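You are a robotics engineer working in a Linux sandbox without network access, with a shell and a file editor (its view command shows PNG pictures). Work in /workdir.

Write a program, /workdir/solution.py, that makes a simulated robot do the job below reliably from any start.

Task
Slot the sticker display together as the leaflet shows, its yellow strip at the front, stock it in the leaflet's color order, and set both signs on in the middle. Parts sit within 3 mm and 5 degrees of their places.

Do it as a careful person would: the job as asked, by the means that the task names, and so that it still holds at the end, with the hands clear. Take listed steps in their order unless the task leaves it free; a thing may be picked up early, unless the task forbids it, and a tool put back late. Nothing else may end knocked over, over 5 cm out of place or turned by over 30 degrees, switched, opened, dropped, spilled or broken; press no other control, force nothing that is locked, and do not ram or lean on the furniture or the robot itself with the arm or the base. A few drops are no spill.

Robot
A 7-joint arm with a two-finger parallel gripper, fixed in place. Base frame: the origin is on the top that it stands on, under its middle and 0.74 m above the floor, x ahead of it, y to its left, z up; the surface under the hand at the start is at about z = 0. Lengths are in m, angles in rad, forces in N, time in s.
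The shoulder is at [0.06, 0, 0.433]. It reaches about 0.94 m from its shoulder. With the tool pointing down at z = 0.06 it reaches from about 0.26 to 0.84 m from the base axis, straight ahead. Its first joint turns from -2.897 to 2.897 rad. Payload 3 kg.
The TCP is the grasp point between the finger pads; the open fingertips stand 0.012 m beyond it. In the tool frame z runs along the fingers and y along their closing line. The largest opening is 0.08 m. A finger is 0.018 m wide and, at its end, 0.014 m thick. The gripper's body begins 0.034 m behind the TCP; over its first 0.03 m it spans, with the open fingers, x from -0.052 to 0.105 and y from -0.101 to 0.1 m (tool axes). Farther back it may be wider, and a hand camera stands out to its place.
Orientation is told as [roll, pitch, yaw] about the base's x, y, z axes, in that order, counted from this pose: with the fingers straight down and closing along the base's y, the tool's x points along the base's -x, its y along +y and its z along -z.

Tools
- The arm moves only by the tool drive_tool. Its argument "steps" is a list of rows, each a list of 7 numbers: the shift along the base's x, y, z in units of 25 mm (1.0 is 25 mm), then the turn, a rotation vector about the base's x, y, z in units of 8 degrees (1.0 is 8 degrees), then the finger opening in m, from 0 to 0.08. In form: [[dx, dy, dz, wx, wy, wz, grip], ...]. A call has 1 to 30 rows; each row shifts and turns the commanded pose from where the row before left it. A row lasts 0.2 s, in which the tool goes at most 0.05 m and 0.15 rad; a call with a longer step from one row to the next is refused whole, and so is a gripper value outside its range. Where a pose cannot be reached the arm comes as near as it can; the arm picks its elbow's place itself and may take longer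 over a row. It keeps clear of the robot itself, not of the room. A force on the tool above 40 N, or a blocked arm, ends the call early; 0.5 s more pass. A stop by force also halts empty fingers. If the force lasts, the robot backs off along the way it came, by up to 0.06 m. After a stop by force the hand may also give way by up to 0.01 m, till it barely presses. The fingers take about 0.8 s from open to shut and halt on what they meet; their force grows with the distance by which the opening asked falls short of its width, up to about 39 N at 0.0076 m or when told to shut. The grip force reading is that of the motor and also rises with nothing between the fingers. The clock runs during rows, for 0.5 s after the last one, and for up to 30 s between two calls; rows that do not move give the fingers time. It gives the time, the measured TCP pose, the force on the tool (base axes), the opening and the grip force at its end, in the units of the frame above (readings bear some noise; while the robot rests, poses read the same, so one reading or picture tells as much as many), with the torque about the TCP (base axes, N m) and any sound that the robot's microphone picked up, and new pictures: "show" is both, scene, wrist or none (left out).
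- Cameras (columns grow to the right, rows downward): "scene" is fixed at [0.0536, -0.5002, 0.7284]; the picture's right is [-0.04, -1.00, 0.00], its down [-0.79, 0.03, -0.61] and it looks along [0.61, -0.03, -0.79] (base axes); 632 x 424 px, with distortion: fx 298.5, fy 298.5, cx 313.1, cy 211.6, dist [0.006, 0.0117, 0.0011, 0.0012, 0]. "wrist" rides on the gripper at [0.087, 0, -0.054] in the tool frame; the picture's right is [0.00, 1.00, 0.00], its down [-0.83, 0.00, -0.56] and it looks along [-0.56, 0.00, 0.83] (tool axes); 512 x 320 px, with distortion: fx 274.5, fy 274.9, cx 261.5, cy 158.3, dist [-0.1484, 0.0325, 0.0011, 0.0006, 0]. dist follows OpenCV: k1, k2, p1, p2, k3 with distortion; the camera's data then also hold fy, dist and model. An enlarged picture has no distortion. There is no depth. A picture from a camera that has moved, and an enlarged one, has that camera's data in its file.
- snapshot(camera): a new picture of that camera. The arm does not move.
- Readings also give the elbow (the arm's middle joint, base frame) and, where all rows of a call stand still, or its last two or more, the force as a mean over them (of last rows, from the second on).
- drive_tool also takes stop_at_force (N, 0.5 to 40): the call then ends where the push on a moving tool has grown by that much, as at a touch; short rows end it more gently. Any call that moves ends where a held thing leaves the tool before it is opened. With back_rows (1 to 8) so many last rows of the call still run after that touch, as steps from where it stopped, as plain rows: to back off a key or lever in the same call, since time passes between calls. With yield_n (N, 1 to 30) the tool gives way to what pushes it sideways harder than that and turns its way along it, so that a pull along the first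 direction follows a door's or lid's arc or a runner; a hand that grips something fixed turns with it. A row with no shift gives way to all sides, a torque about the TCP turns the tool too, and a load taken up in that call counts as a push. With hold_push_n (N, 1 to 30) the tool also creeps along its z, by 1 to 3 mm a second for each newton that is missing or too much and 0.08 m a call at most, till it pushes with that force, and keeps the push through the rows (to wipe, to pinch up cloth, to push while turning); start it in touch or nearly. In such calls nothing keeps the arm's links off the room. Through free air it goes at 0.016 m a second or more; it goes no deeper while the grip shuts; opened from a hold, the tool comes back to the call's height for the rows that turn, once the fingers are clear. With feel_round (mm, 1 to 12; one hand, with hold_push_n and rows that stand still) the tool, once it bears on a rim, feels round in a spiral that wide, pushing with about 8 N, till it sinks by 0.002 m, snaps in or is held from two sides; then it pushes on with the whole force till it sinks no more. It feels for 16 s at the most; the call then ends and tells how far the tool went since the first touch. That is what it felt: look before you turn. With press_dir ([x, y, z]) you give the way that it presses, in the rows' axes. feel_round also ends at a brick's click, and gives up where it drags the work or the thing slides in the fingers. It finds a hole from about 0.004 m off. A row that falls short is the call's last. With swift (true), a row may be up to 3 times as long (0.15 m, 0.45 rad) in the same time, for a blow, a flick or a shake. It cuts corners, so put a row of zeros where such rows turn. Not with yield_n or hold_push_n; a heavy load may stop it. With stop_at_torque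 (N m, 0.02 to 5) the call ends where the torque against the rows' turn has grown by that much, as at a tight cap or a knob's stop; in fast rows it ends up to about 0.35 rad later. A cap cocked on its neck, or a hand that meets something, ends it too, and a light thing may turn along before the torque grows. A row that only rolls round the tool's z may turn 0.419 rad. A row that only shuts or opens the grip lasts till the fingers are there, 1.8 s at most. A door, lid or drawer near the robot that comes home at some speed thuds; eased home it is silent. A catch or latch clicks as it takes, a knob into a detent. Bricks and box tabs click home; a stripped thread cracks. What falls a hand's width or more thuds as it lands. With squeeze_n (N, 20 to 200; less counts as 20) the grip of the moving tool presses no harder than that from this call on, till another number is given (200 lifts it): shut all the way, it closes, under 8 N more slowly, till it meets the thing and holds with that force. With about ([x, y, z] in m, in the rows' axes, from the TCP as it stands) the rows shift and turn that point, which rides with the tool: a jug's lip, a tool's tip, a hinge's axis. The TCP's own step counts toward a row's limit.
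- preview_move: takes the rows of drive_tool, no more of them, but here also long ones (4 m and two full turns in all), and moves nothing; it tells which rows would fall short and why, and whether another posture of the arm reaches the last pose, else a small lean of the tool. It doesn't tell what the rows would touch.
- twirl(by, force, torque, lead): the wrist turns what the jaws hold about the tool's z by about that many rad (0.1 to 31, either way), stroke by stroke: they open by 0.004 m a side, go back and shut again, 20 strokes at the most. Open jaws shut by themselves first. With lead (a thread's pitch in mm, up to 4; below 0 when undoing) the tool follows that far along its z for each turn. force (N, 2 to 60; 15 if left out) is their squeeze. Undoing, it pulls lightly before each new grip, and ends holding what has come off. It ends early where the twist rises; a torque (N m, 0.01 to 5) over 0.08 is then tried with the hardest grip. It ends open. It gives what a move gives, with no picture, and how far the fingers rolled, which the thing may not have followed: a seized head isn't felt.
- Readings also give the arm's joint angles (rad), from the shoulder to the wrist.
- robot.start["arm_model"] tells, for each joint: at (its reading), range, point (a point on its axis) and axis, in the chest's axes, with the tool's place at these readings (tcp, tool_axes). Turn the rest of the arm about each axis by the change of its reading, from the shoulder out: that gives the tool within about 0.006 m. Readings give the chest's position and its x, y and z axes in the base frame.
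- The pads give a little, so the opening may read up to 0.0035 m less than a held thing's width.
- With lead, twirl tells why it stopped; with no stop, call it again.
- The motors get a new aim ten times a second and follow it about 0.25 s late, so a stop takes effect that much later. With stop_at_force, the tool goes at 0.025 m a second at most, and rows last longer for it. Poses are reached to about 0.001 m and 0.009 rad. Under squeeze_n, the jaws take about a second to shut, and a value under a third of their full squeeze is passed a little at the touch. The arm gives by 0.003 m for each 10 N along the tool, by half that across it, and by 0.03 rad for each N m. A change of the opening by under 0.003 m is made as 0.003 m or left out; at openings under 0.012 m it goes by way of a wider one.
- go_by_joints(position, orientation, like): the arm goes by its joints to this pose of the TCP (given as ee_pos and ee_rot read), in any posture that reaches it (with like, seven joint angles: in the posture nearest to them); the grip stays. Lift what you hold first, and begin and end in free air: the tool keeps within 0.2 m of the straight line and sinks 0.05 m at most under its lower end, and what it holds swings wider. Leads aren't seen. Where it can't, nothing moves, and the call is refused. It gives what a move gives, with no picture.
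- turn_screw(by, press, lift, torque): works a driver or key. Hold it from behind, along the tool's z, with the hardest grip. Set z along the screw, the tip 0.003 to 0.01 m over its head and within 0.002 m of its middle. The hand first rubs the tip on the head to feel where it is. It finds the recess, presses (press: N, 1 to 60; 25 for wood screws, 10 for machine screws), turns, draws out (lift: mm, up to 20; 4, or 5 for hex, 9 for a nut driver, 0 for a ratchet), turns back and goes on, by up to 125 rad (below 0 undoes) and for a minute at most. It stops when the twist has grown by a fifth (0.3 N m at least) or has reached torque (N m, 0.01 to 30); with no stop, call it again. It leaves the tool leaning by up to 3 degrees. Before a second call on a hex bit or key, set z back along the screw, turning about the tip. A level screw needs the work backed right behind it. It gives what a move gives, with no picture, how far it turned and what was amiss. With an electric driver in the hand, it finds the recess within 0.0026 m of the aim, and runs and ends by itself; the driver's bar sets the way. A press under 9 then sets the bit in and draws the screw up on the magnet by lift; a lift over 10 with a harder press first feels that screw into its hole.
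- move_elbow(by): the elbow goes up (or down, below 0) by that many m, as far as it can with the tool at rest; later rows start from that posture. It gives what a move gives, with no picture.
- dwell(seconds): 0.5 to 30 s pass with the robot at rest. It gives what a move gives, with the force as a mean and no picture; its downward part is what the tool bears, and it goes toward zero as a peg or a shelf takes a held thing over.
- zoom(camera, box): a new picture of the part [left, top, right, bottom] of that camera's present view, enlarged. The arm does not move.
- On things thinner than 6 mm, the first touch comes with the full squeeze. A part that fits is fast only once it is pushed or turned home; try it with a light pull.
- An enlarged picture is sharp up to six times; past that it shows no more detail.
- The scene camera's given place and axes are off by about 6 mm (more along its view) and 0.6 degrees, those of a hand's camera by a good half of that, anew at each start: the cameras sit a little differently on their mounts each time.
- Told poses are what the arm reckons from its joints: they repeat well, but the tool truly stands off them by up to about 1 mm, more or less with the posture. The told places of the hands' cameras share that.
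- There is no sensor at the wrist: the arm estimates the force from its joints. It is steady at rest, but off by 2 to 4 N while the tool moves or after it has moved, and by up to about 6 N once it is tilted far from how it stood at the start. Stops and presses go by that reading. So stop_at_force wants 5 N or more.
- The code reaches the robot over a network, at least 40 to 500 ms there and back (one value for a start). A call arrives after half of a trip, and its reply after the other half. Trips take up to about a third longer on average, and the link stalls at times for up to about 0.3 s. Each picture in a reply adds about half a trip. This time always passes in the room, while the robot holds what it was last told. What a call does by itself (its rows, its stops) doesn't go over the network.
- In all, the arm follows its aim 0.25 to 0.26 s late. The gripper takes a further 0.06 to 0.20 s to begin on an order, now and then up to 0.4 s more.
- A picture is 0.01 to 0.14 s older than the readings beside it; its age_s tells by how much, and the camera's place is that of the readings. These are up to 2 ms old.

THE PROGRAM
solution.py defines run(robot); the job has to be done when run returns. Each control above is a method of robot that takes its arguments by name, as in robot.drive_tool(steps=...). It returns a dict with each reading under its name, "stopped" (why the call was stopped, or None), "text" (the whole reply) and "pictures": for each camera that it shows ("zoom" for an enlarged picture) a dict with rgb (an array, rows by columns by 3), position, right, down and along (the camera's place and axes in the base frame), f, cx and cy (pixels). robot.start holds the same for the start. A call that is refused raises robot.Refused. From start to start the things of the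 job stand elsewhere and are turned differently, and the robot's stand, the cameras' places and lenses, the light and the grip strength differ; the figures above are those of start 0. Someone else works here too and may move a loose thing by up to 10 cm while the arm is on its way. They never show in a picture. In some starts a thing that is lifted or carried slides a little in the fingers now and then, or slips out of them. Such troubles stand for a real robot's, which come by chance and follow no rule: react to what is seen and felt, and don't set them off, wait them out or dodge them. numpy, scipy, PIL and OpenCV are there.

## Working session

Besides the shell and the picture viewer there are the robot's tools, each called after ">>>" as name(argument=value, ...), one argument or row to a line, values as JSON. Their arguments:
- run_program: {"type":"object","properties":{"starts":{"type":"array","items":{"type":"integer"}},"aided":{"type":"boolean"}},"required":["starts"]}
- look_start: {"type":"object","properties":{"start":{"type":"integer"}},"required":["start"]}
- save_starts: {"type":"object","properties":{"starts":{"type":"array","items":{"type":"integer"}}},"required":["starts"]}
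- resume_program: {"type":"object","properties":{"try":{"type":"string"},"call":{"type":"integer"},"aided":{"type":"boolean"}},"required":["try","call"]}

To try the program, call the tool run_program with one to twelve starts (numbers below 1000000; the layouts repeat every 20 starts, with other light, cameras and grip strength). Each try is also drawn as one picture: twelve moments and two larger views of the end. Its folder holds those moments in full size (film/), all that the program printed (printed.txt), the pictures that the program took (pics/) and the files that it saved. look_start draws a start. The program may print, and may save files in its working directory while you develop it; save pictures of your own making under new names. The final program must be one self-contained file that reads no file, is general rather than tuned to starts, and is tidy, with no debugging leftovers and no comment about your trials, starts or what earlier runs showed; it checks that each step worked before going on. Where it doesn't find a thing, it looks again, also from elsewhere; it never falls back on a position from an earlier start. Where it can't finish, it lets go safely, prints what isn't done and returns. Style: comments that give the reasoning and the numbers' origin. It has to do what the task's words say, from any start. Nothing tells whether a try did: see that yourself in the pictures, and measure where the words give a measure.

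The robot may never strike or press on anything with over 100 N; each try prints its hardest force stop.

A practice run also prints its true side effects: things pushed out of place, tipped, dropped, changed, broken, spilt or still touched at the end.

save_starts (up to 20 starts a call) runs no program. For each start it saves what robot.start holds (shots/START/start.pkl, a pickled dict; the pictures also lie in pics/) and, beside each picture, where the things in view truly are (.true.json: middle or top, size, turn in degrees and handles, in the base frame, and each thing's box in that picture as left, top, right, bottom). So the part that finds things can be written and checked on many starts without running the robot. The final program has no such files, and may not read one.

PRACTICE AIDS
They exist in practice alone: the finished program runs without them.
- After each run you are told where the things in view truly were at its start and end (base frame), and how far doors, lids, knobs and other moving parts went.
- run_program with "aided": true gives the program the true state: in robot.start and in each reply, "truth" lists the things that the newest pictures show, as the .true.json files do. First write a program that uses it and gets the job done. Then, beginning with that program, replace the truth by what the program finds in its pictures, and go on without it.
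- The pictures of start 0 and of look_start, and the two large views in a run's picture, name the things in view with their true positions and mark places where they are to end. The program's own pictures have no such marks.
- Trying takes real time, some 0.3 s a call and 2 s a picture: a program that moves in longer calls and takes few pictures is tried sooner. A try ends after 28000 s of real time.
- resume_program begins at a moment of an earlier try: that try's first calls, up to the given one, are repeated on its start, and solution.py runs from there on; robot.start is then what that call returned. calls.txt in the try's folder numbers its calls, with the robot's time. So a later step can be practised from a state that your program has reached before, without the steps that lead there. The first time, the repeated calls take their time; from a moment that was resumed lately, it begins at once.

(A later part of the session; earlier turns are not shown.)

```bash
cd /workdir; cat src/30_vision.py
```

```text
# ----------------------------------------------------------------------------
# Seeing: colours give a thing's rough pose, its edges the exact one
# ----------------------------------------------------------------------------

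# Each colour as the hand camera shows it in shade, in half light and in full light.
PALETTE = {
    "mat": ((27, 39, 56), (65, 80, 101), (95, 112, 137)),
    "wood": ((52, 40, 11), (102, 82, 48), (200, 161, 114)),
    "white": ((86, 84, 78), (123, 120, 110), (215, 204, 185)),
    "mint": ((30, 58, 44), (60, 90, 73), (140, 180, 154)),
    "amber": ((88, 63, 4), (116, 85, 8), (205, 148, 36)),
    "red": ((73, 2, 4), (105, 7, 7), (193, 46, 39)),
    "orange": ((109, 56, 4), (178, 95, 21), (249, 134, 50)),
    "yellow": ((102, 87, 5), (146, 123, 12), (239, 204, 48)),
    "green": ((7, 59, 14), (30, 95, 36), (65, 151, 70)),
    "teal": ((4, 63, 60), (22, 101, 98), (39, 153, 144)),
    "blue": ((4, 32, 75), (21, 58, 118), (46, 94, 178)),
    "purple": ((38, 8, 64), (74, 39, 103), (142, 88, 180)),
    "pink": ((94, 43, 67), (141, 82, 107), (237, 141, 168)),
    "brown": ((46, 22, 4), (79, 45, 23), (120, 78, 55)),
}


def tint(rgb):
    """Two numbers for the hue and its strength, and the logarithm of the brightness."""
    r, g, b = np.moveaxis(np.asarray(rgb, np.float32) + 8, -1, 0)    # the offset calms grain in the dark
    total = r + g + b
    return np.stack([r - b, (2 * g - r - b) / 3 ** 0.5], -1) / total[..., None], np.log(total / 3)


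def colour_misfit(rgb, colour):
    """Squared distance from a colour of the palette, in units of its spread over light and shade."""
    hue, light = tint(rgb)
    hues, lights = tint(PALETTE[colour])
    expected = np.stack([np.interp(light, lights, h) for h in hues.T], -1)
    strength, way, miss = np.linalg.norm(expected, axis=-1), unit(expected), hue - expected
    grain = 0.9 / np.exp(light)
    return (((miss * way).sum(-1) / (0.02 + 0.1 * strength + grain)) ** 2
            + ((miss[..., 0] * way[..., 1] - miss[..., 1] * way[..., 0]) / (0.008 + 0.035 * strength + grain)) ** 2
            + (np.maximum(0, np.maximum(lights[0] - 0.25 - light, light - lights[2] - 0.2)) / 0.15) ** 2)


@functools.cache
def likeness_tables():
    """For 64 levels of red, green and blue: how well each colour fits, beside the best one (0 to 1)."""
    rgb = np.indices((64, 64, 64)).reshape(3, -1).T * 4 + 2
    misfits = {colour: colour_misfit(rgb, colour) for colour in PALETTE}
    best = np.minimum(np.min(list(misfits.values()), axis=0), 12)
    return {colour: (1 / (1 + np.exp(np.minimum(misfit - best - 3, 30)))).astype(np.float32)
            for colour, misfit in misfits.items()}


class Thing:
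    def __init__(self, name, shape, pose=None):
        self.name, self.shape, self.pose = name, shape, pose

    @property
    def middle(self):
        return apply(self.pose, self.shape.middle)

    def hit(self, eye, rays):
        """How far each ray from the eye goes till it enters the thing (infinity if it doesn't)."""
        eye, rays = apply(inverse(self.pose), eye), rays @ self.pose[:3, :3]

        def entry(planes, rays):
            # Shrunk a little, so that a solid does not hide its own edges.
            height, fall = planes[:, :3] @ eye + planes[:, 3] + 0.15 * MM, -planes[:, :3] @ rays.T + 1e-12
            cut = height[:, None] / fall
            first, last = np.where(fall > 0, cut, 0).max(0), np.where(fall < 0, cut, np.inf).min(0)
            return np.where(first < last, first, np.inf)

        low, high = self.shape.corners[[0, -1]]
        depth = entry(np.c_[np.r_[np.eye(3), -np.eye(3)], np.r_[-high, low]], rays)
        near = np.isfinite(depth)
        if near.any():
            depth[near] = np.min([entry(planes, rays[near]) for planes in self.shape.solids], axis=0)
        return depth


class Camera:
    """What is learnt about a camera: how it sits off its told pose, and its colour cast."""

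    def __init__(self):
        self.error = np.zeros(6)
        self.gain = np.ones(3)


class View:
    """An enlarged (so undistorted) picture."""

    def __init__(self, picture, camera, hand=None):
        self.camera, self.hand = camera, hand
        self.rgb = picture["rgb"].astype(np.float32)
        self.told = frame(picture["position"], Rotation.from_matrix(
            np.transpose([picture[key] for key in ("right", "down", "along")])).as_matrix())
        self.f, self.centre = picture["f"], np.array([picture["cx"], picture["cy"]])
        self.size = np.array(self.rgb.shape[1::-1])
        self.shadows = {}

    @property
    def pose(self):
        return self.told @ twist(self.camera.error)

    def likeness(self, colour):
        r, g, b = np.moveaxis(np.minimum(cv2.GaussianBlur(self.rgb, (0, 0), 0.6) * self.camera.gain / 4, 63)
                              .astype(np.int32), -1, 0)
        return likeness_tables()[colour][(r * 64 + g) * 64 + b]

    def project(self, points):
        q = apply(inverse(self.pose), points)
        return q[..., :2] / np.maximum(q[..., 2:], 1e-3) * self.f + self.centre

    def shows(self, pixels, border=0):
        return ((pixels >= border) & (pixels <= self.size - 1 - border)).all(-1)

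    def rays(self, pixels):
        return unit(np.c_[(pixels - self.centre) / self.f, np.ones(len(pixels))]) @ self.pose[:3, :3].T

    def on_level(self, pixels, z):
        """Where these pixels' rays come down to a height."""
        eye, rays = self.pose[:3, 3], self.rays(pixels)
        return eye + rays * ((z - eye[2]) / np.minimum(rays[:, 2], -1e-3))[:, None]

    def shadow(self, thing):
        """The distance to a thing at every other pixel, kept for as long as it stays put."""
        relative = inverse(self.pose) @ thing.pose
        if thing not in self.shadows or not np.array_equal(self.shadows[thing][0], relative):
            depth = np.full(self.size[::-1] // 2, np.inf, np.float32)
            outline = self.project(apply(thing.pose, thing.shape.corners)) / 2
            if apply(relative, thing.shape.corners)[:, 2].min() < 0:    # it reaches behind the camera
                outline = np.array([(0, 0), self.size])
            x0, y0, x1, y1 = np.clip([outline.min(0), outline.max(0) + 1], 0, self.size // 2).astype(int).ravel()
            y, x = np.mgrid[y0:y1, x0:x1].reshape(2, -1)
            depth[y, x] = thing.hit(self.pose[:3, 3], self.rays(2 * np.c_[x, y] + 0.5))
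            self.shadows[thing] = relative, depth
        return self.shadows[thing][1]


class Evidence:
    """What one view says for and against a shape at any pose, given the things known already."""

    def __init__(self, view, shape, others):
        self.view, self.shape = view, shape
        depth = np.full(view.size[::-1] // 2, 9.0, np.float32)
        taken = np.zeros(depth.shape, np.uint8)
        for other in others + ([view.hand] if view.hand else []):
            depth = np.minimum(depth, view.shadow(other))
            if shape.colour in other.shape.colours:
                taken |= np.isfinite(view.shadow(other))
        size, spread = tuple(view.size), np.ones((3, 3), np.uint8)
        self.depth = cv2.resize(cv2.erode(depth, spread), size, interpolation=cv2.INTER_NEAREST)
        taken = cv2.resize(cv2.dilate(taken, spread), size, interpolation=cv2.INTER_NEAREST) > 0
        self.votes = np.array([2 * view.likeness(colour) - 1 for colour in shape.colours])
        # Colour that a known thing accounts for speaks neither for this one nor against it.
        self.votes[0][taken] = np.minimum(self.votes[0][taken], 0)

    def weigh(self, poses, count=160):
        """For each pose, in m^2: the votes' sum, the area that is seen, and the area that faces the camera."""
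        view, probes = self.view, self.shape.probes
        relative = (inverse(view.pose) @ poses).astype(np.float32)
        eyes = -np.einsum("nij,ni->nj", relative[:, :3, :3], relative[:, :3, 3])
        # A few probes stand in for all, drawn by how much of the picture they take up.
        share = np.cumsum(probes.cover(eyes[::1 + len(eyes) // 8]).mean(0) + 0.02 * probes.area)
        pick = np.searchsorted(share, (np.arange(count) + 0.5) / count * share[-1])
        area = probes.cover(eyes, pick) * (share[-1] / count / np.diff(share, prepend=0)[pick])
        x, y, z = (relative[:, :3, :3] @ probes.place[pick].T + relative[:, :3, 3:]).transpose(1, 0, 2)
        z = np.maximum(z, 1e-3)
        u, v = x / z * view.f + view.centre[0] + 0.5, y / z * view.f + view.centre[1] + 0.5
        shown = (u >= 0) & (u < view.size[0]) & (v >= 0) & (v < view.size[1])
        pixel = (v * shown).astype(np.int32) * view.size[0] + (u * shown).astype(np.int32)
        seen = area * (shown & (self.depth.take(pixel) > np.sqrt(x * x + y * y + z * z) - 3 * MM))
        votes = self.votes.take(pixel + probes.paint[pick] * self.depth.size) * probes.sign[pick]
        return np.array([(seen * votes).sum(1), seen.sum(1), area.sum(1)])


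def climb(evidence, poses, pivot, spread, rounds=12, tries=40):
    """Improves each pose by random steps, dropping the worst as it goes; returns the rest, best first.
    The spread is given along and about the pivot's axes."""
    rng = np.random.default_rng(0)
    for k in range(rounds):
        # Each step is of its own size and leaves some axes alone, or the weak axes would never settle.
        size = 0.88 ** k * 10 ** rng.uniform(-0.7, 0.2, (len(poses), tries, 1))
        steps = rng.normal(size=(len(poses), tries, 6)) * spread * size * (rng.random((len(poses), tries, 6)) < 0.45)
        steps[:, 0] = 0
        trials = (poses @ pivot)[:, None] @ twist(steps) @ inverse(pivot)
        votes = sum(e.weigh(trials.reshape(-1, 4, 4))[0] for e in evidence).reshape(len(poses), tries)
        order = np.argsort(-votes.max(1))[:max(2, len(poses) * 3 // 4)]
        poses = trials[order, votes.argmax(1)[order]]
    return poses


def edge_offsets(view, thing, others, reach):
    """Looks across the thing's visible edges for the picture's own. Returns the edge points (base frame),
    the pixels by which each would move per metre, and the offsets found (nan where there is no edge)."""
    C = view.pose
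    points, ways = apply(thing.pose, thing.shape.edges[:, 0]), thing.shape.edges[:, 1:] @ thing.pose[:3, :3].T
    rays = unit(points - C[:3, 3])
    facing = -np.einsum("nkj,nj->nk", ways[:, 1:3], rays)
    keep = np.nonzero(view.shows(view.project(points), 4) & (facing.max(1) > 0.08)
                      & (abs((ways[:, 0] * rays).sum(1)) < 0.97))[0]
    for other in {thing, view.hand, *others} - {None}:
        keep = keep[other.hit(C[:3, 3], rays[keep]) > np.linalg.norm(points[keep] - C[:3, 3], axis=1)]
    if not len(keep):
        return np.zeros((0, 3)), np.zeros((0, 3)), np.zeros(0)
    points, ways, facing = points[keep], ways[keep], facing[keep]

    q, pixels = apply(inverse(C), points), view.project(points)
    motion = (C[:3, :2].T - q[:, :2, None] / q[:, 2:, None] * C[:3, 2]) * (view.f / q[:, 2:, None])
    along = unit(np.einsum("nij,nj->ni", motion, ways[:, 0]))
    across = along[:, ::-1] * [-1, 1]
    across *= np.where(np.einsum("ni,nij,nj->n", across, motion, ways[:, 1] + ways[:, 2]) < 0, -1, 1)[:, None]
    slope = np.einsum("ni,nij->nj", across, motion)     # on the outline it points outward

    def profile(image, offsets, aside=0):
        spots = (pixels + aside * along)[:, None] + offsets[:, None] * across[:, None]
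        return cv2.remap(image, spots.astype(np.float32), None, cv2.INTER_LINEAR, borderMode=cv2.BORDER_REPLICATE)

    offsets = np.arange(-reach - 1.5, reach + 1.6, 0.5)
    rgb = sum(profile(view.rgb, offsets, aside) for aside in (-1, 0, 1)) / 3
    change = rgb[:, 4:] + rgb[:, 3:-1] - rgb[:, 1:-3] - rgb[:, :-4]
    strength, offsets = np.linalg.norm(change, axis=2), offsets[3:-3]
    strength[(slope * ways[:, 3]).sum(1)[:, None] * change.sum(2) < 0] = 0
    before, peak, after = strength[:, :-2], strength[:, 1:-1], strength[:, 2:]
    merit = (peak > before) * (peak >= after) * (peak > 16) * np.sqrt(peak) * np.exp(-(offsets / reach) ** 2)
    # On the outline, the thing's colour lies inside and seldom outside; a fold has it on both sides.
    own = view.likeness(thing.shape.colour)
    inside, outside = profile(own, offsets - 2), profile(own, offsets + 2)
    merit *= 0.2 + np.where((facing.min(1) < 0.08)[:, None], inside * (1 - 0.7 * outside), np.maximum(inside, outside))
    best = np.arange(len(points)), merit.argmax(1)
    found = offsets[best[1]] + 0.25 * (after - before)[best] / np.maximum(2 * peak - before - after, 1e-6)[best]
    return points, slope, np.where(merit[best] > 0, found, np.nan)


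def fit(group, views, others, pivot, spread, reaches=(4, 3, 2, 2), loose_camera=None, fingers=False):
    """Moves a group of things as one, till their edges lie on those in the views.

    The spread says how far it may be off, along and about the axes of the pivot (a frame in the base
    frame). With loose_camera (a spread, too) the camera's error is fitted along. Returns the share
    of the edge points that lie on an edge, and the spread that is left.
    """
    camera = views[0].camera
    poses, error = [thing.pose for thing in group], camera.error
    scale = np.r_[spread, np.zeros(6) if loose_camera is None else loose_camera] + 1e-9
    state, share, stiffness = np.zeros(12), 0.0, np.eye(12)
    for reach in reaches:
        here, rows, misses = pivot @ twist(state[:6] * scale[:6]), [], []
        for view in views:
            for thing in group + ([view.hand] if fingers else []):
                points, slope, offsets = edge_offsets(view, thing, [t for t in group + others if t is not thing], reach)
                rows.append(np.hstack([sign * part @ T[:3, :3] for sign, T in ((thing in group, here), (-1, view.pose))
                                       for part in (slope, np.cross(points - T[:3, 3], slope))]) * scale)
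                misses.append(offsets)
        J, miss = np.concatenate(rows), np.concatenate(misses)
        count, J, miss = len(miss), J[np.isfinite(miss)], miss[np.isfinite(miss)]
        step = np.zeros(12)
        for _ in range(6):
            # Neighbouring points err together, so each counts as if it were off by 2 pixels.
            weight = 0.25 / (1 + ((miss - J @ step) / max(0.4, reach / 5)) ** 2)
            stiffness = J.T @ (J * weight[:, None]) + np.eye(12)
            step = np.linalg.solve(stiffness, J.T @ (weight * miss) - state)
        state += step
        share = (abs(miss - J @ step) < 0.8).sum() / max(count, 20)
        move = pivot @ twist(state[:6] * scale[:6]) @ inverse(pivot)
        for thing, pose in zip(group, poses):
            thing.pose = move @ pose
        if loose_camera is not None:
            camera.error = error + state[6:] * scale[6:]
    return share, (np.sqrt(np.diag(np.linalg.inv(stiffness))) * scale)[:6]


def agreement(thing, views, others):
    """How well the colours bear out a thing's pose (-1 to 1), and how many times over it is seen."""
    sums = np.array([Evidence(view, thing.shape, others).weigh(thing.pose[None], 400)[:, 0] for view in views])
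    return sums[:, 0].sum() / max(sums[:, 1].sum(), 1e-9), (sums[:, 1] / sums[:, 2]).sum()


def guesses(evidence, stance, heights, allowed, count):
    """Poses that lay some level edge of the shape along some bit of the outline of its colour."""
    rng, shape = np.random.default_rng(0), evidence[0].shape
    places, ways = apply(stance, shape.edges[:, 0]), shape.edges[:, 1] @ stance[:3, :3].T
    level = np.nonzero((abs(ways[:, 2]) < 0.01) & ~shape.edges[:, 4].any(1))[0]
    outlines = []
    for e in evidence:
        patch = cv2.morphologyEx((e.votes[0] > 0.1).astype(np.uint8), cv2.MORPH_OPEN, np.ones((2, 2), np.uint8))
        lines = [c[:, 0] for c in cv2.findContours(patch, cv2.RETR_LIST, cv2.CHAIN_APPROX_NONE)[0] if len(c) > 24]
        chords = np.concatenate([np.c_[c, np.roll(c, 14, 0)] for c in lines] + [np.zeros((0, 4))]).reshape(-1, 2, 2)
        chords = chords[e.view.shows(chords, 2).all(1) & allowed(e.view.on_level(chords[:, 0], heights[0] + 0.02))]
        outlines += [(e.view, chords)] if len(chords) else []
    poses = [np.zeros((0, 4, 4))]
    for view, chords in outlines:
        n = count // len(outlines)
        edge, chord = rng.choice(level, n), rng.choice(chords, n)
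        a, b = (view.on_level(chord[:, k], z) for z in [rng.uniform(*heights, n) + places[edge, 2]] for k in (0, 1))
        yaw = heading((b - a).T) - heading(ways[edge].T) + np.pi * rng.integers(2, size=n)
        turned = twist(np.outer(yaw, [0, 0, 0, 0, 0, 1]))
        turned[:, :3, 3] = (a + b) / 2 - np.einsum("nij,nj->ni", turned[:, :3, :3], places[edge])
        poses.append(turned @ stance)
    poses = np.concatenate(poses)
    return poses[allowed(poses[:, :3, :3] @ shape.middle + poses[:, :3, 3])]


def search(thing, views, others, stances, heights, allowed, lean=0.0):
    """Looks for a thing that rests in one of these stances, with its underside between two heights, on a
    spot that allowed() passes. Returns (merit, pose) of the best find, or None."""
    shape, finds = thing.shape, []
    evidence = [Evidence(view, shape, others) for view in views]
    for stance in stances:
        poses = guesses(evidence, stance, heights, allowed, 3000)
        if not len(poses):
            continue
        poses = poses[np.argsort(-sum(e.weigh(poses, 64)[0] for e in evidence))[:18]]
        watching = [e for e in evidence if e.weigh(poses, 32)[1].any()]
        x, y, _ = np.ptp(apply(stance, shape.corners), axis=0)
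        spread = np.r_[0.003 + 0.05 * x, 0.003 + 0.05 * y, 0.002, lean, 0, 0.008 / max(x, y)]
        for pose in climb(watching, poses, inverse(stance), spread) if watching else ():
            trial, showing = Thing(thing.name, shape, pose), [e.view for e in watching]
            share, _ = fit([trial], showing, others, pose @ inverse(stance), [0.003] * 3 + [lean + 0.004, 0.004, 0.05])
            match, seen = agreement(trial, showing, others)
            lowest = apply(trial.pose, shape.corners)[:, 2].min()
            if seen > 0.4 and heights[0] - 0.008 < lowest < heights[1] + 0.008:
                finds.append((match + share, trial.pose))
        if finds and max(merit for merit, _ in finds) > 1.6:
            break
    return max(finds, key=lambda find: find[0], default=None)
```

```bash
cd /workdir; cat src/40_arm.py src/45_parts.py
```

```text
# ----------------------------------------------------------------------------
# The arm
# ----------------------------------------------------------------------------

DOWN = np.diag([-1.0, 1.0, -1.0])     # the tool's axes where ee_rot reads zero
ROW_SHIFT, ROW_TURN = 0.025, 8 * DEG  # the units of a row of drive_tool
TIP = 0.012                           # the fingertips stand this far beyond the TCP
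OPEN = 0.08


class Trouble(Exception):
    """A step did not work; the message says what was seen or felt."""


def hand_blocks(gap):
    """The hand as blocks (low and high corner, tool frame), measured in side views of it."""
    inner = gap / 2 / MM
    finger = [((-9, inner, -7), (9, inner + 14.5, 12)),         # pad and tip
              ((-10, inner + 4, -14), (10, inner + 20, -7)),    # the slant above it
              ((-11, inner + 8, -34), (11, inner + 27, -14))]
    blocks = finger + [((x0, -y1, z0), (x1, -y0, z1)) for (x0, y0, z0), (x1, y1, z1) in finger]
    blocks += [((-24, -102, -60), (24, 102, -34)),              # body
               ((-33, -104, -130), (33, 104, -60)),
               ((-53, -45, -93), (-26, 45, -55)),               # housing behind it
               ((69, -14, -91), (106, 14, -54)),                # camera
               ((30, -7, -106), (80, 7, -70)),                  # its stalk
               ((-60, -60, -280), (60, 60, -105))]              # wrist
    return np.array(blocks, float) * MM


@functools.cache
def fingers_shape(gap):
    """The fingers (gap in mm) and the body as the hand camera sees them: they hide things, and the
    rim of each black pad is a landmark on the tool."""
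    shape = Shape("white", 1000.0)
    for low, high in hand_blocks(gap * MM)[:7] / MM:
        shape.solid(corners_of(low - [1, 0.4, 0], high + [0, 0.4, 0]))
    shape.edge_step = 0.2
    for out in (EY, -EY):
        corner = 9 * EX + (gap / 2 + 9.4) * out + 9.4 * EZ
        shape.edge(corner - EZ, corner - 14 * EZ, EX, EX, bright=out)
        shape.edge(corner - out, corner - 9 * out, EX, EX, bright=EZ)
    return shape


def tilt_and_yaw(T):
    """Splits a tool pose into a lean from the vertical (rotation vector) and a turn about it."""
    axis = np.cross(-EZ, T[:3, 2])
    lean = unit(axis) * np.arccos(np.clip(-T[2, 2], -1, 1))
    upright = Rotation.from_rotvec(-lean).as_matrix() @ T[:3, :3] @ DOWN
    return lean, heading(upright[:, 0])


def tool_pose(position, lean=(0, 0, 0), yaw=0.0):
    return frame(position, Rotation.from_rotvec(lean).as_matrix() @ turn(EZ, yaw)[:3, :3] @ DOWN)


class Kinematics:
    """The chain that robot.start describes. It only sorts out poses that the arm can't take."""

    def __init__(self, start):
        model, chest = start["arm_model"], np.array(start["chest position"])
        self.at = np.array(model["at"])
        self.low, self.high = np.array(model["range"]).T
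        self.points = np.array(model["point"]) + chest
        self.axes = unit(model["axis"])
        self.tool = frame(model["tcp"] + chest, Rotation.from_matrix(np.transpose(model["tool_axes"])).as_matrix())
        self.shoulder = self.points[1]

    def forward(self, joints):
        """Tool poses, and each joint's point and axis, for rows of joint angles."""
        R, t = np.tile(np.eye(3), (len(joints), 1, 1)), np.zeros((len(joints), 3))
        points, axes = [], []
        for i, (point, axis) in enumerate(zip(self.points, self.axes)):
            points.append(R @ point + t)
            axes.append(R @ axis)
            R = R @ Rotation.from_rotvec(np.outer(joints[:, i] - self.at[i], axis)).as_matrix()
            t = points[-1] - R @ point
        tools = np.tile(np.eye(4), (len(joints), 1, 1))
        tools[:, :3, :3], tools[:, :3, 3] = R @ self.tool[:3, :3], R @ self.tool[:3, 3] + t
        return tools, np.stack(points, 1), np.stack(axes, 1)

    def wrist_turn(self, T):
        """The last joint's angle for this pose, roughly; it has no wrap inside its range."""
        middle = (self.low[6] + self.high[6]) / 2
        angle = heading(T[:3, 3] - self.shoulder) - tilt_and_yaw(T)[1]
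        return middle + (angle - middle + np.pi) % (2 * np.pi) - np.pi

    def solve(self, poses, spare=0.06):
        """Joint angles with the elbow up, and whether each pose is reached, spare rad off the stops."""
        poses = np.array(poses)
        joints = np.array([[heading(T[:3, 3] - self.shoulder), 0.5, 0, 1.9, 0, 0.7, self.wrist_turn(T)]
                           for T in poses])
        low, high = self.low + spare, self.high - spare
        low[3] = 0.5    # the arm is straight at 0.47: beyond that the elbow would snap through
        for k in range(40):
            tools, points, axes = self.forward(joints)
            spin = Rotation.from_matrix(poses[:, :3, :3] @ tools[:, :3, :3].transpose(0, 2, 1)).as_rotvec()
            error = np.c_[poses[:, :3, 3] - tools[:, :3, 3], 0.2 * spin]
            reached = np.linalg.norm(error, axis=1) < 0.001
            if reached.all():
                break
            J = np.concatenate([np.cross(axes, tools[:, None, :3, 3] - points), 0.2 * axes], 2)
            ease = np.where((joints <= low) | (joints >= high), 0.2, 1.0) * [1, 1, 0.3, 1, 0.6, 1, 1]
            J = J * ease[:, :, None]
            damped = J.transpose(0, 2, 1) @ J + (2e-3 if k < 8 else 5e-5) * np.eye(6)
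            step = ease * (J @ np.linalg.solve(damped, error[:, :, None]))[:, :, 0]
            step *= np.minimum(1, 0.4 / np.maximum(abs(step).max(1, keepdims=True), 1e-9))
            joints = np.clip(joints + step, low, high)
        return joints, reached

    def swing(self, A, B, step=0.03):
        """Poses on the way from A to B, turning the way that keeps the last joint in its range."""
        ends = [np.r_[T[:3, 3], tilt_and_yaw(T)[0], self.wrist_turn(T)] for T in (A, B)]
        change = ends[1] - ends[0]
        count = 1 + int(max(np.linalg.norm(change[:3]), 0.25 * np.linalg.norm(change[3:])) / step)
        return [tool_pose(e[:3], e[3:6], heading(e[:3] - self.shoulder) - e[6])
                for e in np.linspace(*ends, count + 1)[1:]]


class Arm:
    """Moves in the base frame, on top of drive_tool's relative rows."""

    def __init__(self, robot):
        self.robot = robot
        self.reading = robot.start
        self.chain = Kinematics(robot.start)
        self.grip = OPEN

    @property
    def pose(self):
        r = self.reading
        return frame(r["ee_pos"], Rotation.from_euler("xyz", r["ee_rot"]).as_matrix() @ DOWN)

    @property
    def gap(self):
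        return self.reading["finger_gap"]

    @property
    def force(self):
        return np.array(self.reading.get("mean force", self.reading["contact_force"]))

    def rows(self, path, pace, spin):
        rows, last = [], self.pose
        for T in path:
            move = T[:3, 3] - last[:3, 3]
            rotation = Rotation.from_matrix(T[:3, :3] @ last[:3, :3].T).as_rotvec()
            count = 1 + int(max(np.linalg.norm(move) / pace, np.linalg.norm(rotation) / spin))
            rows += [[*(move / count / ROW_SHIFT), *(rotation / count / ROW_TURN), self.grip]] * count
            last = T
        return [[float(x) for x in row] for row in rows]

    def follow(self, path, pace=0.045, spin=0.14, **options):
        """Goes through these poses at so many m and rad a row. Returns why it stopped, or None."""
        rows = self.rows(path, pace, spin)
        for first in range(0, len(rows), 30):
            self.reading = self.robot.drive_tool(steps=rows[first:first + 30], **options)
            if self.reading["stopped"]:
                return self.reading["stopped"]
        return None

    def rest(self, rows=1, **options):
        self.reading = self.robot.drive_tool(steps=[[0.0] * 6 + [self.grip]] * rows, **options)

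    def set_grip(self, opening, **options):
        self.grip = float(np.clip(opening, 0, OPEN))
        self.rest(**options)
# ----------------------------------------------------------------------------
# The parts: where each goes, how it may be gripped, and the way in
# ----------------------------------------------------------------------------

Grasp = collections.namedtuple("Grasp", "tool width cost")    # the tool's pose in the part's frame


def grasps_at(spot, closing, width, angles=(0,), ahead=0, cost=0.0):
    """Grasps from above, swung by these angles (degrees) about the closing line, with the camera on
    either side. The TCP lies at the spot (mm), or so far from it toward the camera."""
    grasps = []
    for angle, y in itertools.product(angles, (closing, -closing)):
        z = apply(turn(closing, angle * DEG), -EZ)
        x = np.cross(y, z)
        grasps.append(Grasp(frame((spot + ahead * x) * MM, np.transpose([x, y, z])), width * MM, cost))
    return grasps


def box_grasps():
    """By the faces or by the narrow sides, from all round, so that a box that lies can be stood up."""
    grasps = []
    for closing, across, width, half in ((EY, EX, 17, 23), (EX, EY, 46, 8.5)):
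        for inset, side, end in itertools.product((6, 1), (-1, 0, 1), (-1, 0, 1)):
            outward = side * across + end * EZ
            angles = [a for a in range(0, 360, 15) if apply(turn(closing, a * DEG), EZ) @ unit(outward) > 0.6]
            spot = 32 * EZ + side * (half - inset) * across + end * (32 - inset) * EZ
            grasps += grasps_at(spot, closing, width, angles, cost=0.2 * (inset < 6) + 0.1 * abs(side * end))
    return grasps


def stance(shape, turned):
    """The shape so turned, with its middle above the origin and its underside at zero."""
    corners = apply(turned, shape.corners)
    return shift(*-corners.mean(0)[:2], -corners[:, 2].min()) @ turned


class Part(Thing):
    """A piece of the kit.

    place: where it ends, in the display's frame (mm). entry: the height above that place at which it
    begins to mesh with what is there. Above that it comes down aside by (x, y), to pass what is
    beside its place; tall: the height from which it must. across: its tight direction.
    """

    def __init__(self, name, shape, place, grasps, entry, aside=(0, 0), tall=0, across=EY, reversible=True):
        super().__init__(name, shape)
        self.grasps, self.across = grasps, across
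        self.entry, self.tall, self.aside = entry * MM, max(entry, tall) * MM, np.r_[aside, 0] * MM
        place = shift(*np.array(place) * MM)
        self.places = [place, place @ turn(EZ, np.pi)] if reversible else [place @ turn(EZ, np.pi / 2)]
        self.stances = [stance(shape, turned) for turned in
                        (np.eye(4), turn(EX, np.pi / 2), turn(EY, np.pi / 2), turn(EX, np.pi))]
        self.carrier = None     # the rail that a sign sits on
        self.placed = False


def frame_parts():
    """The steps, sides, rails and back panel, in the leaflet's order."""
    parts = []
    for name, height, y, aside in (("low step", RISE, PEG_Y[0], 0), ("high step", 2 * RISE, PEG_Y[1], 3)):
        grasps = grasps_at((height - 2) * EZ, EY, 23.7, (0, -15, 15))
        parts.append(Part(name, step_shape(height), (0, y, 0), grasps, PEG_HEIGHT, (0, aside), RISE * (aside > 0)))
    # Gripped in the tall half, as low as the hand's body allows over the top.
    shape, grasps = side_shape(), grasps_at(22 * EX + 76 * EZ, EY, 6)
    for name, side in (("left side", -1), ("right side", 1)):
        parts.append(Part(name, shape, (side * SIDE_X, 0, -SLOT_DEPTH), grasps, SLOT_DEPTH, (3 * side, 0),
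                          SLOT_DEPTH + 2 * RISE, EX, reversible=False))
    # The fingertips stay over a rail's holder (10 mm high). Off the middle, the camera sees its near end.
    shape, grasps = rail_shape(22), grasps_at(24 * EZ, EY, 5, ahead=12)
    for tier, name in enumerate(("front rail", "middle rail", "rear rail")):
        parts.append(Part(name, shape, (0, RAIL_Y[tier], tier * RISE), grasps, 22))
    parts.append(Part("back panel", rail_shape(46), (0, RAIL_Y[3], 2 * RISE), grasps_at(42 * EZ, EY, 5, ahead=12), 46))
    return parts


def signs():
    # The small sign is gripped by its ends: across it, the hand's body would meet the back panel.
    grasps = grasps_at(31 * EZ, EX, 36) + grasps_at(35 * EZ, EX, 36, cost=0.3) + grasps_at(35 * EZ, EY, 3, cost=0.3)
    small = Part("small sign", sign_shape("red", 10, 36, 31, (22.5, 10, 10)), (0, RAIL_Y[0], 22 - 10), grasps, 10)
    header = Part("header sign", sign_shape("amber", 16, 130, 81, (53, 94, 30)), (0, RAIL_Y[3], 94 - 16),
                  grasps_at(76 * EZ, EY, 3, (0, -15, 15)), 16, tall=34, aside=(0, 2))
    return small, header


def box(colour, row, column, grasps):
    """Rows count from the front and columns from the left. Each row is stocked from the right."""
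    # A sign's foot reaches 1.6 mm into the middle of the front pocket and of the back one, so those rows
    # stand off it. The outer boxes leave the middle one a little more room.
    place = ((column - 1) * (BOX_PITCH + 0.6), (RAIL_Y[row] + RAIL_Y[row + 1]) / 2 + 0.7 * (1 - row), row * RISE)
    part = Part(colour + " box", box_shape(colour), place, grasps, 22, (-2, -1.5), 64)
    part.entry += 4 * MM * (row == 0 and column == 1)
    return part
```

```bash
cd /workdir; cat src/50_bench.py src/60_job.py; cat dev/vis.py dev/util.py
```

```text
# ----------------------------------------------------------------------------
# The bench: what is known to be where, and moving and looking without touching it
# ----------------------------------------------------------------------------

WHOLE = (0, 0, 512, 320)          # the hand camera's whole picture,
PAST_FINGERS = (64, 0, 448, 240)  # and the part that the fingers leave free
PLINTH = np.array([[(-0.4, -0.25, -0.1), (0.17, 0.25, 0.11)]])    # the robot's own stand, generously
GOOD = 1.15                       # colours' agreement plus share of edges found: true finds give 1.2 to 1.9


def distance_to_blocks(points, blocks):
    """From the nearest point to the nearest block; zero if one lies inside."""
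    if not len(points):
        return 1.0
    outside = np.maximum(0, np.maximum(blocks[:, None, 0] - points, points - blocks[:, None, 1]))
    return np.sqrt((outside ** 2).sum(2).min())


class Bench:
    def __init__(self, robot):
        self.robot, self.arm = robot, Arm(robot)
        self.camera = Camera()
        self.mount = inverse(self.arm.pose) @ View(robot.start["pictures"]["wrist"], self.camera).told
        self.base, self.leaflet = Thing("base", base_shape()), Thing("leaflet", leaflet_shape())
        self.mat, self.table = Thing("mat", mat_shape()), Thing("table", table_shape())
        self.parts = []
        self.held, self.grasp = None, None
        self.ceiling = 0.29       # nothing that is still unknown reaches above this (a leaning A3 sheet)

    def things(self, *but):
        return [t for t in [self.base, self.leaflet] + self.parts if t.pose is not None and t not in but]

    def backdrop(self, *but):
        return self.things(*but) + [self.table] * (self.table.pose is not None)

    @property
    def level(self):
        """The mat's top."""
        return self.base.pose[2, 3] - BASE_HEIGHT * MM

    def on_mat(self, points, margin=0.0):
        return (abs(apply(inverse(self.mat.pose), points)[..., :2]) < self.mat.shape.size[:2] / 2 + margin).all(-1)

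    # ---- clearances

    def underside(self, tool, gap):
        """The lowest points of the hand's blocks."""
        corners = apply(tool, [corners_of(*block) for block in hand_blocks(gap)])
        return corners[np.arange(len(corners)), corners[..., 2].argmin(1)]

    def clearance(self, tool, gap, things, load=None):
        """How far the hand is from these things, from the table and from the robot's stand.
        A load is a shape and its pose; it is checked, too."""
        lowest = self.underside(tool, gap)
        floor = self.ceiling or np.where(self.on_mat(lowest, 0.01), self.level, 0.0)
        room = min((lowest[:, 2] - floor).min(), distance_to_blocks(lowest, PLINTH))
        bodies = [(tool, hand_blocks(gap))] + ([(load[1], load[0].corners[None, [0, -1]])] if load else [])
        for thing, (pose, blocks) in itertools.product(things, bodies):
            relative = inverse(pose) @ thing.pose
            near = distance_to_blocks(apply(relative, [thing.shape.middle]), blocks)
            if near - np.linalg.norm(thing.shape.size) / 2 < min(room, 0.03):
                room = min(room, distance_to_blocks(apply(relative, thing.shape.skin), blocks))
        return room

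    def load_at(self, tool):
        return self.held and (self.held.shape, tool @ inverse(self.grasp))

    # ---- moving

    def route(self, goal):
        """A path through free air: straight if there is room, or else up, across and down. None if there is none."""
        arm, things, start = self.arm, self.things(self.held), self.arm.pose
        gap = max(arm.gap, arm.grip)

        def hang(tool):
            points = [self.underside(tool, gap)] + ([apply(self.load_at(tool)[1], self.held.shape.corners)] if self.held else [])
            return tool[2, 3] - np.concatenate(points)[:, 2].min()

        def lifted(tool, z):
            return shift(z=max(0, z - tool[2, 3])) @ tool

        def paths():
            yield [], arm.chain.swing(start, goal, 0.02), []
            top = max([self.ceiling] + [apply(t.pose, t.shape.corners)[:, 2].max() for t in things if t is not self.leaflet])
            for extra in (0.03, 0.09, 0.2):
                z = top + extra + max(hang(start), hang(goal))
                up, over = lifted(start, z), lifted(goal, z)
                yield [up], arm.chain.swing(up, over), [goal]
                # By way of an easy pose: upright, at middle reach.
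                between_ends = unit((up + over)[:3, 3] * [1, 1, 0])
                via = tool_pose(0.55 * between_ends + z * EZ, yaw=tilt_and_yaw(arm.chain.swing(up, over, 9)[-1])[1])
                yield [up], arm.chain.swing(up, via) + arm.chain.swing(via, over), [goal]

        for rise, across, fall in paths():
            if (all(self.clearance(T, gap, things, self.load_at(T)) > 0.015 for T in across)
                    and arm.chain.solve(rise + across + fall)[1].all()):
                return rise + across + fall
        return None

    def move(self, path, **options):
        """Follows a path that should be free."""
        stopped = self.arm.follow(path, **options)
        self.check_hold()
        if stopped:
            raise Trouble(f"the arm was stopped on its way ({stopped})")
        distance, angle = apart(self.arm.pose, path[-1])
        if distance > 0.004 or angle > 0.04:
            raise Trouble(f"the arm fell {distance / MM:.0f} mm and {angle / DEG:.0f} degrees short")

    def travel(self, goal):
        path = self.route(goal)
        if path is None:
            raise Trouble("there is no free way to where the hand should go")
        self.move(path)

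    def check_hold(self):
        if self.held:
            self.held.pose = self.arm.pose @ inverse(self.grasp)

    # ---- looking

    def snap(self, box=WHOLE):
        picture = self.robot.zoom(camera="wrist", box=list(box))["pictures"]["zoom"]
        hand = Thing("hand", fingers_shape(round(self.arm.gap / MM * 2) / 2), self.arm.pose)
        return View(picture, self.camera, hand)

    def look_at(self, point, azimuth, elevation, distance, box=PAST_FINGERS):
        """A view of a point, from as near the given direction (degrees) as the arm can manage; or None."""
        # The box's middle lies this far off the optical axis (row 158, 275 px a radian).
        dip = ((box[1] + box[3]) / 2 - 158) / 275
        options = sorted(itertools.product(range(-150, 181, 30), (elevation, 56, 75, 88), (0, 0.08)),
                         key=lambda o: abs(o[0]) + 2 * abs(o[1] - elevation) + 300 * o[2])
        tools = []
        for swerve, steep, farther in options:
            eye = frame(point) @ turn(EZ, (azimuth + swerve + 90) * DEG) @ turn(EX, (90 + steep) * DEG)
            tools.append(eye @ shift(z=-distance - farther) @ turn(EX, dip) @ inverse(self.mount))
        for tool, reached in zip(tools, self.arm.chain.solve(tools, 0.15)[1]):
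            path = reached and self.clearance(tool, OPEN, self.things(self.held)) > 0.02 and self.route(tool)
            if path:
                self.arm.follow(path)
                return self.snap(box)
        return None

    def find_base(self):
        """Looks where the scene camera sees most of the mat's blue, then all over the arm's reach."""
        scene = View(self.robot.zoom(camera="scene", box=[0, 0, 632, 424])["pictures"]["zoom"], Camera())
        blue = scene.on_level(np.argwhere(cv2.blur(scene.likeness("mat"), (5, 5)) > 0.9)[:, ::-1], 0.0)
        blue = blue[(abs(np.linalg.norm(blue, axis=1) - 0.6) < 0.35) & (blue[:, 0] > 0.15)]
        spots = [np.median(blue, axis=0)] if len(blue) > 200 else []
        spots += [apply(turn(EZ, angle * DEG), 0.55 * EX) for angle in (0, -30, 30, -60, 60)]
        for spot in spots:
            view = self.look_at(spot, heading(spot) / DEG, 75, 0.5, WHOLE)
            mat = view and view.likeness("mat") > 0.5
            if view and mat.mean() > 0.05:
                # The mat's colour tells the camera's cast.
                gain = PALETTE["mat"][1] / np.median(view.rgb[mat], axis=0)
                self.camera.gain = gain / gain.mean()
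                found = search(self.base, [view], [], [stance(self.base.shape, np.eye(4))], (0.0, 0.015),
                               lambda points: np.linalg.norm(points, axis=-1) < 0.95)
                if found and found[0] > 1.4:
                    self.base.pose = frame(found[1][:3, 3]) @ turn(EZ, heading(found[1][:3, 0]))
                    return view
        raise Trouble("the base was not found")

    def calibrate(self, views):
        """The base stands still, so views of it from several sides tell how the camera sits on the hand."""
        loose = [0.004] * 3 + [0.007] * 3       # twice what the robot's maker gives
        spread = [0.01, 0.01, 0.01, 0, 0, 0.03]
        fit([self.base], views, self.things(self.base), self.base.pose, spread, (12, 9, 6, 4, 3), loose)
        share, _ = fit([self.base], views, self.things(self.base), self.base.pose, spread, (14, 9, 5, 3, 2, 2), loose, True)
        if share < 0.6:
            raise Trouble("the views of the base do not agree")

    def around(self, x, y, z=0.0):
        return apply(self.base.pose, (x, y, z))

    def sweep(self, turned=0):
        """Views that take in the mat and a margin round it: from the front, and toward both ends."""
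        yaw, views = heading(self.base.pose[:3, 0]) / DEG, []
        for x, azimuth, elevation in ((-0.2, 60, 78), (-0.12, 90, 65), (0.16, 90, 72), (0.27, 0, 62), (0.3, 130, 80)):
            views.append(self.look_at(self.around(x, 0.03), yaw + azimuth + turned, elevation, 0.44))
        return [view for view in views if view]

    def survey(self):
        views = [self.find_base()] + self.sweep()
        self.calibrate(views)
        yaw = heading(self.base.pose[:3, 0]) / DEG

        def nearby(points):
            return np.linalg.norm(points - self.base.middle, axis=-1) < 0.6

        for azimuth in (90, 0, 180, 270):
            views += filter(None, [self.look_at(self.around(0, 0.1), yaw + azimuth, 56, 0.5, WHOLE)])
            for thing, leaning, lean in ((self.mat, 0, 0), (self.leaflet, -30, 0.05)):
                found = thing.pose is None and search(thing, views, self.things(), [stance(thing.shape, turn(EX, leaning * DEG))],
                                                      (0.0 if lean else self.level - 0.002, self.level), nearby, lean)
                if found and found[0] > 0.9:
                    thing.pose = found[1]
            if self.mat.pose is not None and self.leaflet.pose is not None:
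                break
        else:
            raise Trouble("the mat or the leaflet was not found")
        self.table.pose = self.mat.pose
        self.ceiling = 0.125      # the tallest part stands 0.111 m high
        close = [self.look_at(self.base.middle, yaw + azimuth, elevation, 0.28, WHOLE)
                 for azimuth, elevation in ((90, 50), (0, 80), (-90, 70))]
        views += filter(None, close)
        self.calibrate(views)
        return views

    def read_leaflet(self):
        """The colours in the leaflet's view from above: rows from the front, columns from the left."""
        cells = np.array([[PLAN_MIDDLE + PLAN_SCALE * np.array([(column - 1) * BOX_PITCH + dx, 0, (row - 1) * 24.5 + dz])
                           for dx in (-12, -4, 4, 12) for dz in (-2, 2)] for row in range(3) for column in range(3)]) * MM
        azimuth = heading(self.leaflet.pose[:3, 1]) / DEG
        votes = np.zeros((9, 9))
        for swerve, elevation in ((0, 65), (-40, 75), (40, 56), (0, 85)):
            view = self.look_at(apply(self.leaflet.pose, PLAN_MIDDLE * MM), azimuth + swerve, elevation, 0.33, (160, 60, 352, 180))
            if view:
                sheet = Thing("leaflet", self.leaflet.shape, self.leaflet.pose)
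                fit([sheet], [view], self.things(self.leaflet), sheet.pose, [0.003] * 3 + [0.005] * 3, (8, 5, 3, 2))
                points = apply(sheet.pose, cells.reshape(-1, 3))
                pixels = view.project(points)
                seen = view.shows(pixels, 1)
                for thing in self.things(self.leaflet):
                    seen &= np.isinf(thing.hit(view.pose[:3, 3], view.rays(pixels)))
                x, y = np.round(pixels * seen[:, None]).astype(int).T
                votes += np.transpose([(view.likeness(c)[y, x] * seen).reshape(9, -1).mean(1) for c in BOX_COLOURS])
                cell, colour = linear_sum_assignment(-votes)
                # One cell may be hidden: it takes the colour that is left.
                if (votes[cell, colour] > 0.4).sum() >= 8:
                    return np.array(BOX_COLOURS)[colour].reshape(3, 3)
        raise Trouble("the leaflet's colour order could not be read")

    def seek(self, part, views, allowed=None):
        """Searches these views for a loose part, and keeps its pose if the find is good."""
        def within_reach(points):
            return self.on_mat(points, 0.15)

        found = search(part, views, self.backdrop(part), part.stances, (0.0, self.level + 0.005), allowed or within_reach)
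        if found and found[0] > GOOD:
            part.pose = found[1]
            return True
        return False

    def find_parts(self, views):
        """The larger of two look-alikes is sought first, so that the smaller can't settle on it."""
        for turned in (0, 60, -60):
            views = views if not turned else self.sweep(turned)
            for part in sorted(self.parts, key=lambda part: -len(part.shape.specks) * part.shape.speck_area):
                if part.pose is None:
                    self.seek(part, views)
            if all(part.pose is not None for part in self.parts):
                break
        self.ceiling = 0.0


# ----------------------------------------------------------------------------
# The job
# ----------------------------------------------------------------------------

def run(robot):
    b = Bench(robot)
    views = b.survey()
    grasps = box_grasps()
    b.parts = frame_parts() + list(signs()) + [box(c, 0, 0, grasps) for c in BOX_COLOURS]
    b.find_parts(views)
    print(b.read_leaflet())
    print([p.name for p in b.parts if p.pose is None], len(grasps))
    import pickle
    pickle.dump(dict(views=[(v.rgb.astype(np.uint8), v.told, v.f, v.centre, v.hand.pose) for v in views], err=b.camera.error, base=b.base.pose,
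                     things=[(t.name, t.pose) for t in b.things()]), open("cal.pkl", "wb"))
    print((b.camera.error * 1000).round(1), b.base.pose[:3, 3].round(4))
import sys,time; sys.path.insert(0,'/workdir/dev')
from util import *
def draw(view,things,scale=1,flip=True):
    im=np.clip(view.rgb,0,255).astype(np.uint8); im=cv2.resize(im,None,fx=scale,fy=scale,interpolation=cv2.INTER_CUBIC)
    things=[t for t in things if t.pose is not None]
    for t in things:
        P,sl,off=edge_offsets(view,t,[o for o in things if o is not t],2)
        for q,o in zip((view.project(P)+.5)*scale-.5,off): cv2.circle(im,tuple(np.round(q).astype(int)),0,(0,255,0) if abs(o)<0.8 else (255,0,255),-1)
    return np.ascontiguousarray(im[::-1,::-1]) if flip else im
def classes(view):
    L=np.array([view.likeness(c) for c in PALETTE]); col=np.array([PALETTE[c][0] for c in PALETTE],np.uint8)
    im=col[L.argmax(0)]; im[L.max(0)<.5]=0; return im[::-1,::-1]
import numpy as np, cv2, json, glob, pickle
from PIL import Image
def load(run,n):
    f=glob.glob(f'/workdir/runs/{run}*/pics/{n:03d}_*.png')
    f=[x for x in f if 'scene' not in x][0]
    d=json.load(open(f[:-4]+'.json'))
    d={k:(np.array(v) if isinstance(v,list) else v) for k,v in d.items()}
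    d['rgb']=np.array(Image.open(f).convert('RGB'))
    return d
def proj(pic,P):
    P=np.asarray(P)-pic['position']
    z=P@pic['along']
    return np.stack([pic['cx']+pic['f']*(P@pic['right'])/z,pic['cy']+pic['f']*(P@pic['down'])/z],-1)
def rectify(pic,o,ex,ey,xr,yr,s=8,grid=10):
    # plane o + x ex + y ey (mm ranges), y up
    xs=np.arange(xr[0]*s,xr[1]*s)/s; ys=np.arange(yr[1]*s,yr[0]*s,-1)/s
    X,Y=np.meshgrid(xs,ys)
    P=np.array(o)+X[...,None]*np.array(ex)/1000+Y[...,None]*np.array(ey)/1000
    uv=proj(pic,P).astype(np.float32)
    im=cv2.remap(pic['rgb'],uv[...,0],uv[...,1],cv2.INTER_CUBIC)
    if grid:
        ov=im.copy()
        for x in range(int(np.ceil(xr[0]/grid))*grid,int(xr[1]),grid):
            c=int((x-xr[0])*s); cv2.line(ov,(c,0),(c,im.shape[0]),(255,0,255),1); cv2.putText(im,str(x),(c+2,12),0,0.4,(255,255,0),1)
        for y in range(int(np.ceil(yr[0]/grid))*grid,int(yr[1]),grid):
            r=int((yr[1]-y)*s); cv2.line(ov,(0,r),(im.shape[1],r),(255,0,255),1); cv2.putText(im,str(y),(2,r-2),0,0.4,(255,255,0),1)
        im=cv2.addWeighted(im,0.7,ov,0.3,0)
    return im
def save(name,ims,cols=1):
    if not isinstance(ims,list): ims=[ims]
    h=max(i.shape[0] for i in ims); w=max(i.shape[1] for i in ims); rows=(len(ims)+cols-1)//cols
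    M=np.zeros((h*rows,w*cols,3),np.uint8)
    for k,i in enumerate(ims): M[(k//cols)*h:(k//cols)*h+i.shape[0],(k%cols)*w:(k%cols)*w+i.shape[1]]=i
    Image.fromarray(M).save('/workdir/v/'+name+'.png')
```

```bash
cd /workdir; ls runs/013_start0 runs/013_start0/pics | head -60; cat runs/013_start0/calls.txt | head -40 | cut -c1-200; cat dev/mont.py
```

```text
runs/013_start0:
cal.pkl
calls.txt
film
film.png
pics
printed.txt
solution.py

runs/013_start0/pics:
000_scene.json
000_scene.png
000_wrist.json
000_wrist.png
001_zoom.json
001_zoom.png
003_zoom.json
003_zoom.png
007_zoom.json
007_zoom.png
009_zoom.json
009_zoom.png
012_zoom.json
012_zoom.png
015_zoom.json
015_zoom.png
018_zoom.json
018_zoom.png
021_zoom.json
021_zoom.png
023_zoom.json
023_zoom.png
026_zoom.json
026_zoom.png
029_zoom.json
029_zoom.png
034_zoom.json
034_zoom.png
036_zoom.json
036_zoom.png
039_zoom.json
039_zoom.png
041_zoom.json
041_zoom.png
045_zoom.json
045_zoom.png
049_zoom.json
049_zoom.png
1 0.2 s zoom
2 2.5 s drive_tool
3 2.6 s zoom
4 9.4 s drive_tool
5 10.5 s drive_tool
6 10.6 s zoom
7 12.7 s drive_tool
8 12.8 s zoom
9 16.5 s drive_tool
10 16.6 s zoom
11 21.6 s drive_tool
12 21.7 s zoom
13 27.8 s drive_tool
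14 28.0 s zoom
15 32.8 s drive_tool
16 33.0 s zoom
17 36.8 s drive_tool
18 36.9 s zoom
19 42.0 s drive_tool
20 42.2 s zoom
21 47.1 s drive_tool
22 47.2 s zoom
23 83.9 s drive_tool
24 88.9 s drive_tool
25 89.1 s zoom
26 90.0 s drive_tool
27 90.1 s zoom
28 94.8 s drive_tool
29 94.9 s zoom
30 99.4 s drive_tool
31 99.6 s zoom
32 106.3 s drive_tool
33 111.2 s drive_tool
34 111.3 s zoom
35 119.0 s drive_tool
36 124.4 s drive_tool
37 124.6 s zoom
import sys,numpy as np
from PIL import Image, ImageDraw
rot='-r' in sys.argv
if rot: sys.argv.remove('-r')
out=sys.argv[1]; cols=int(sys.argv[2]); ims=[Image.open(f).convert('RGB') for f in sys.argv[3:]]
if rot: ims=[i.rotate(180) for i in ims]
for i,f in zip(ims,sys.argv[3:]): ImageDraw.Draw(i).text((3,3),f.split('/')[-1][:-4],fill=(255,0,255))
w=max(i.width for i in ims); h=max(i.height for i in ims)
rows=(len(ims)+cols-1)//cols
M=Image.new('RGB',(w*cols,h*rows))
for k,i in enumerate(ims): M.paste(i,((k%cols)*w,(k//cols)*h))
M.save(out)
```

View /workdir/start0/pics/000_scene.png

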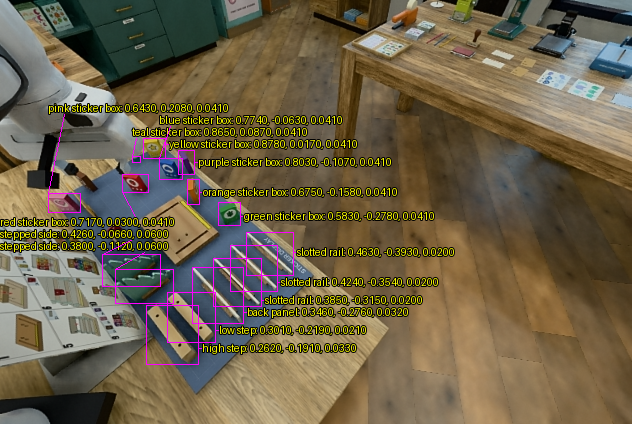

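```bash
cd /workdir; ls runs/013_start0/pics/*zoom.png; python dev/mont.py -r v/a.png 2 runs/013_start0/pics/0{07,12,15,18,21,26,29,36}_zoom.png; python -c "
from PIL import Image
im=Image.open('v/a.png'); print(im.size)"
```

```text
runs/013_start0/pics/001_zoom.png
runs/013_start0/pics/003_zoom.png
runs/013_start0/pics/007_zoom.png
runs/013_start0/pics/009_zoom.png
runs/013_start0/pics/012_zoom.png
runs/013_start0/pics/015_zoom.png
runs/013_start0/pics/018_zoom.png
runs/013_start0/pics/021_zoom.png
runs/013_start0/pics/023_zoom.png
runs/013_start0/pics/026_zoom.png
runs/013_start0/pics/029_zoom.png
runs/013_start0/pics/034_zoom.png
runs/013_start0/pics/036_zoom.png
runs/013_start0/pics/039_zoom.png
runs/013_start0/pics/041_zoom.png
runs/013_start0/pics/045_zoom.png
runs/013_start0/pics/049_zoom.png
(1024, 1280)
```

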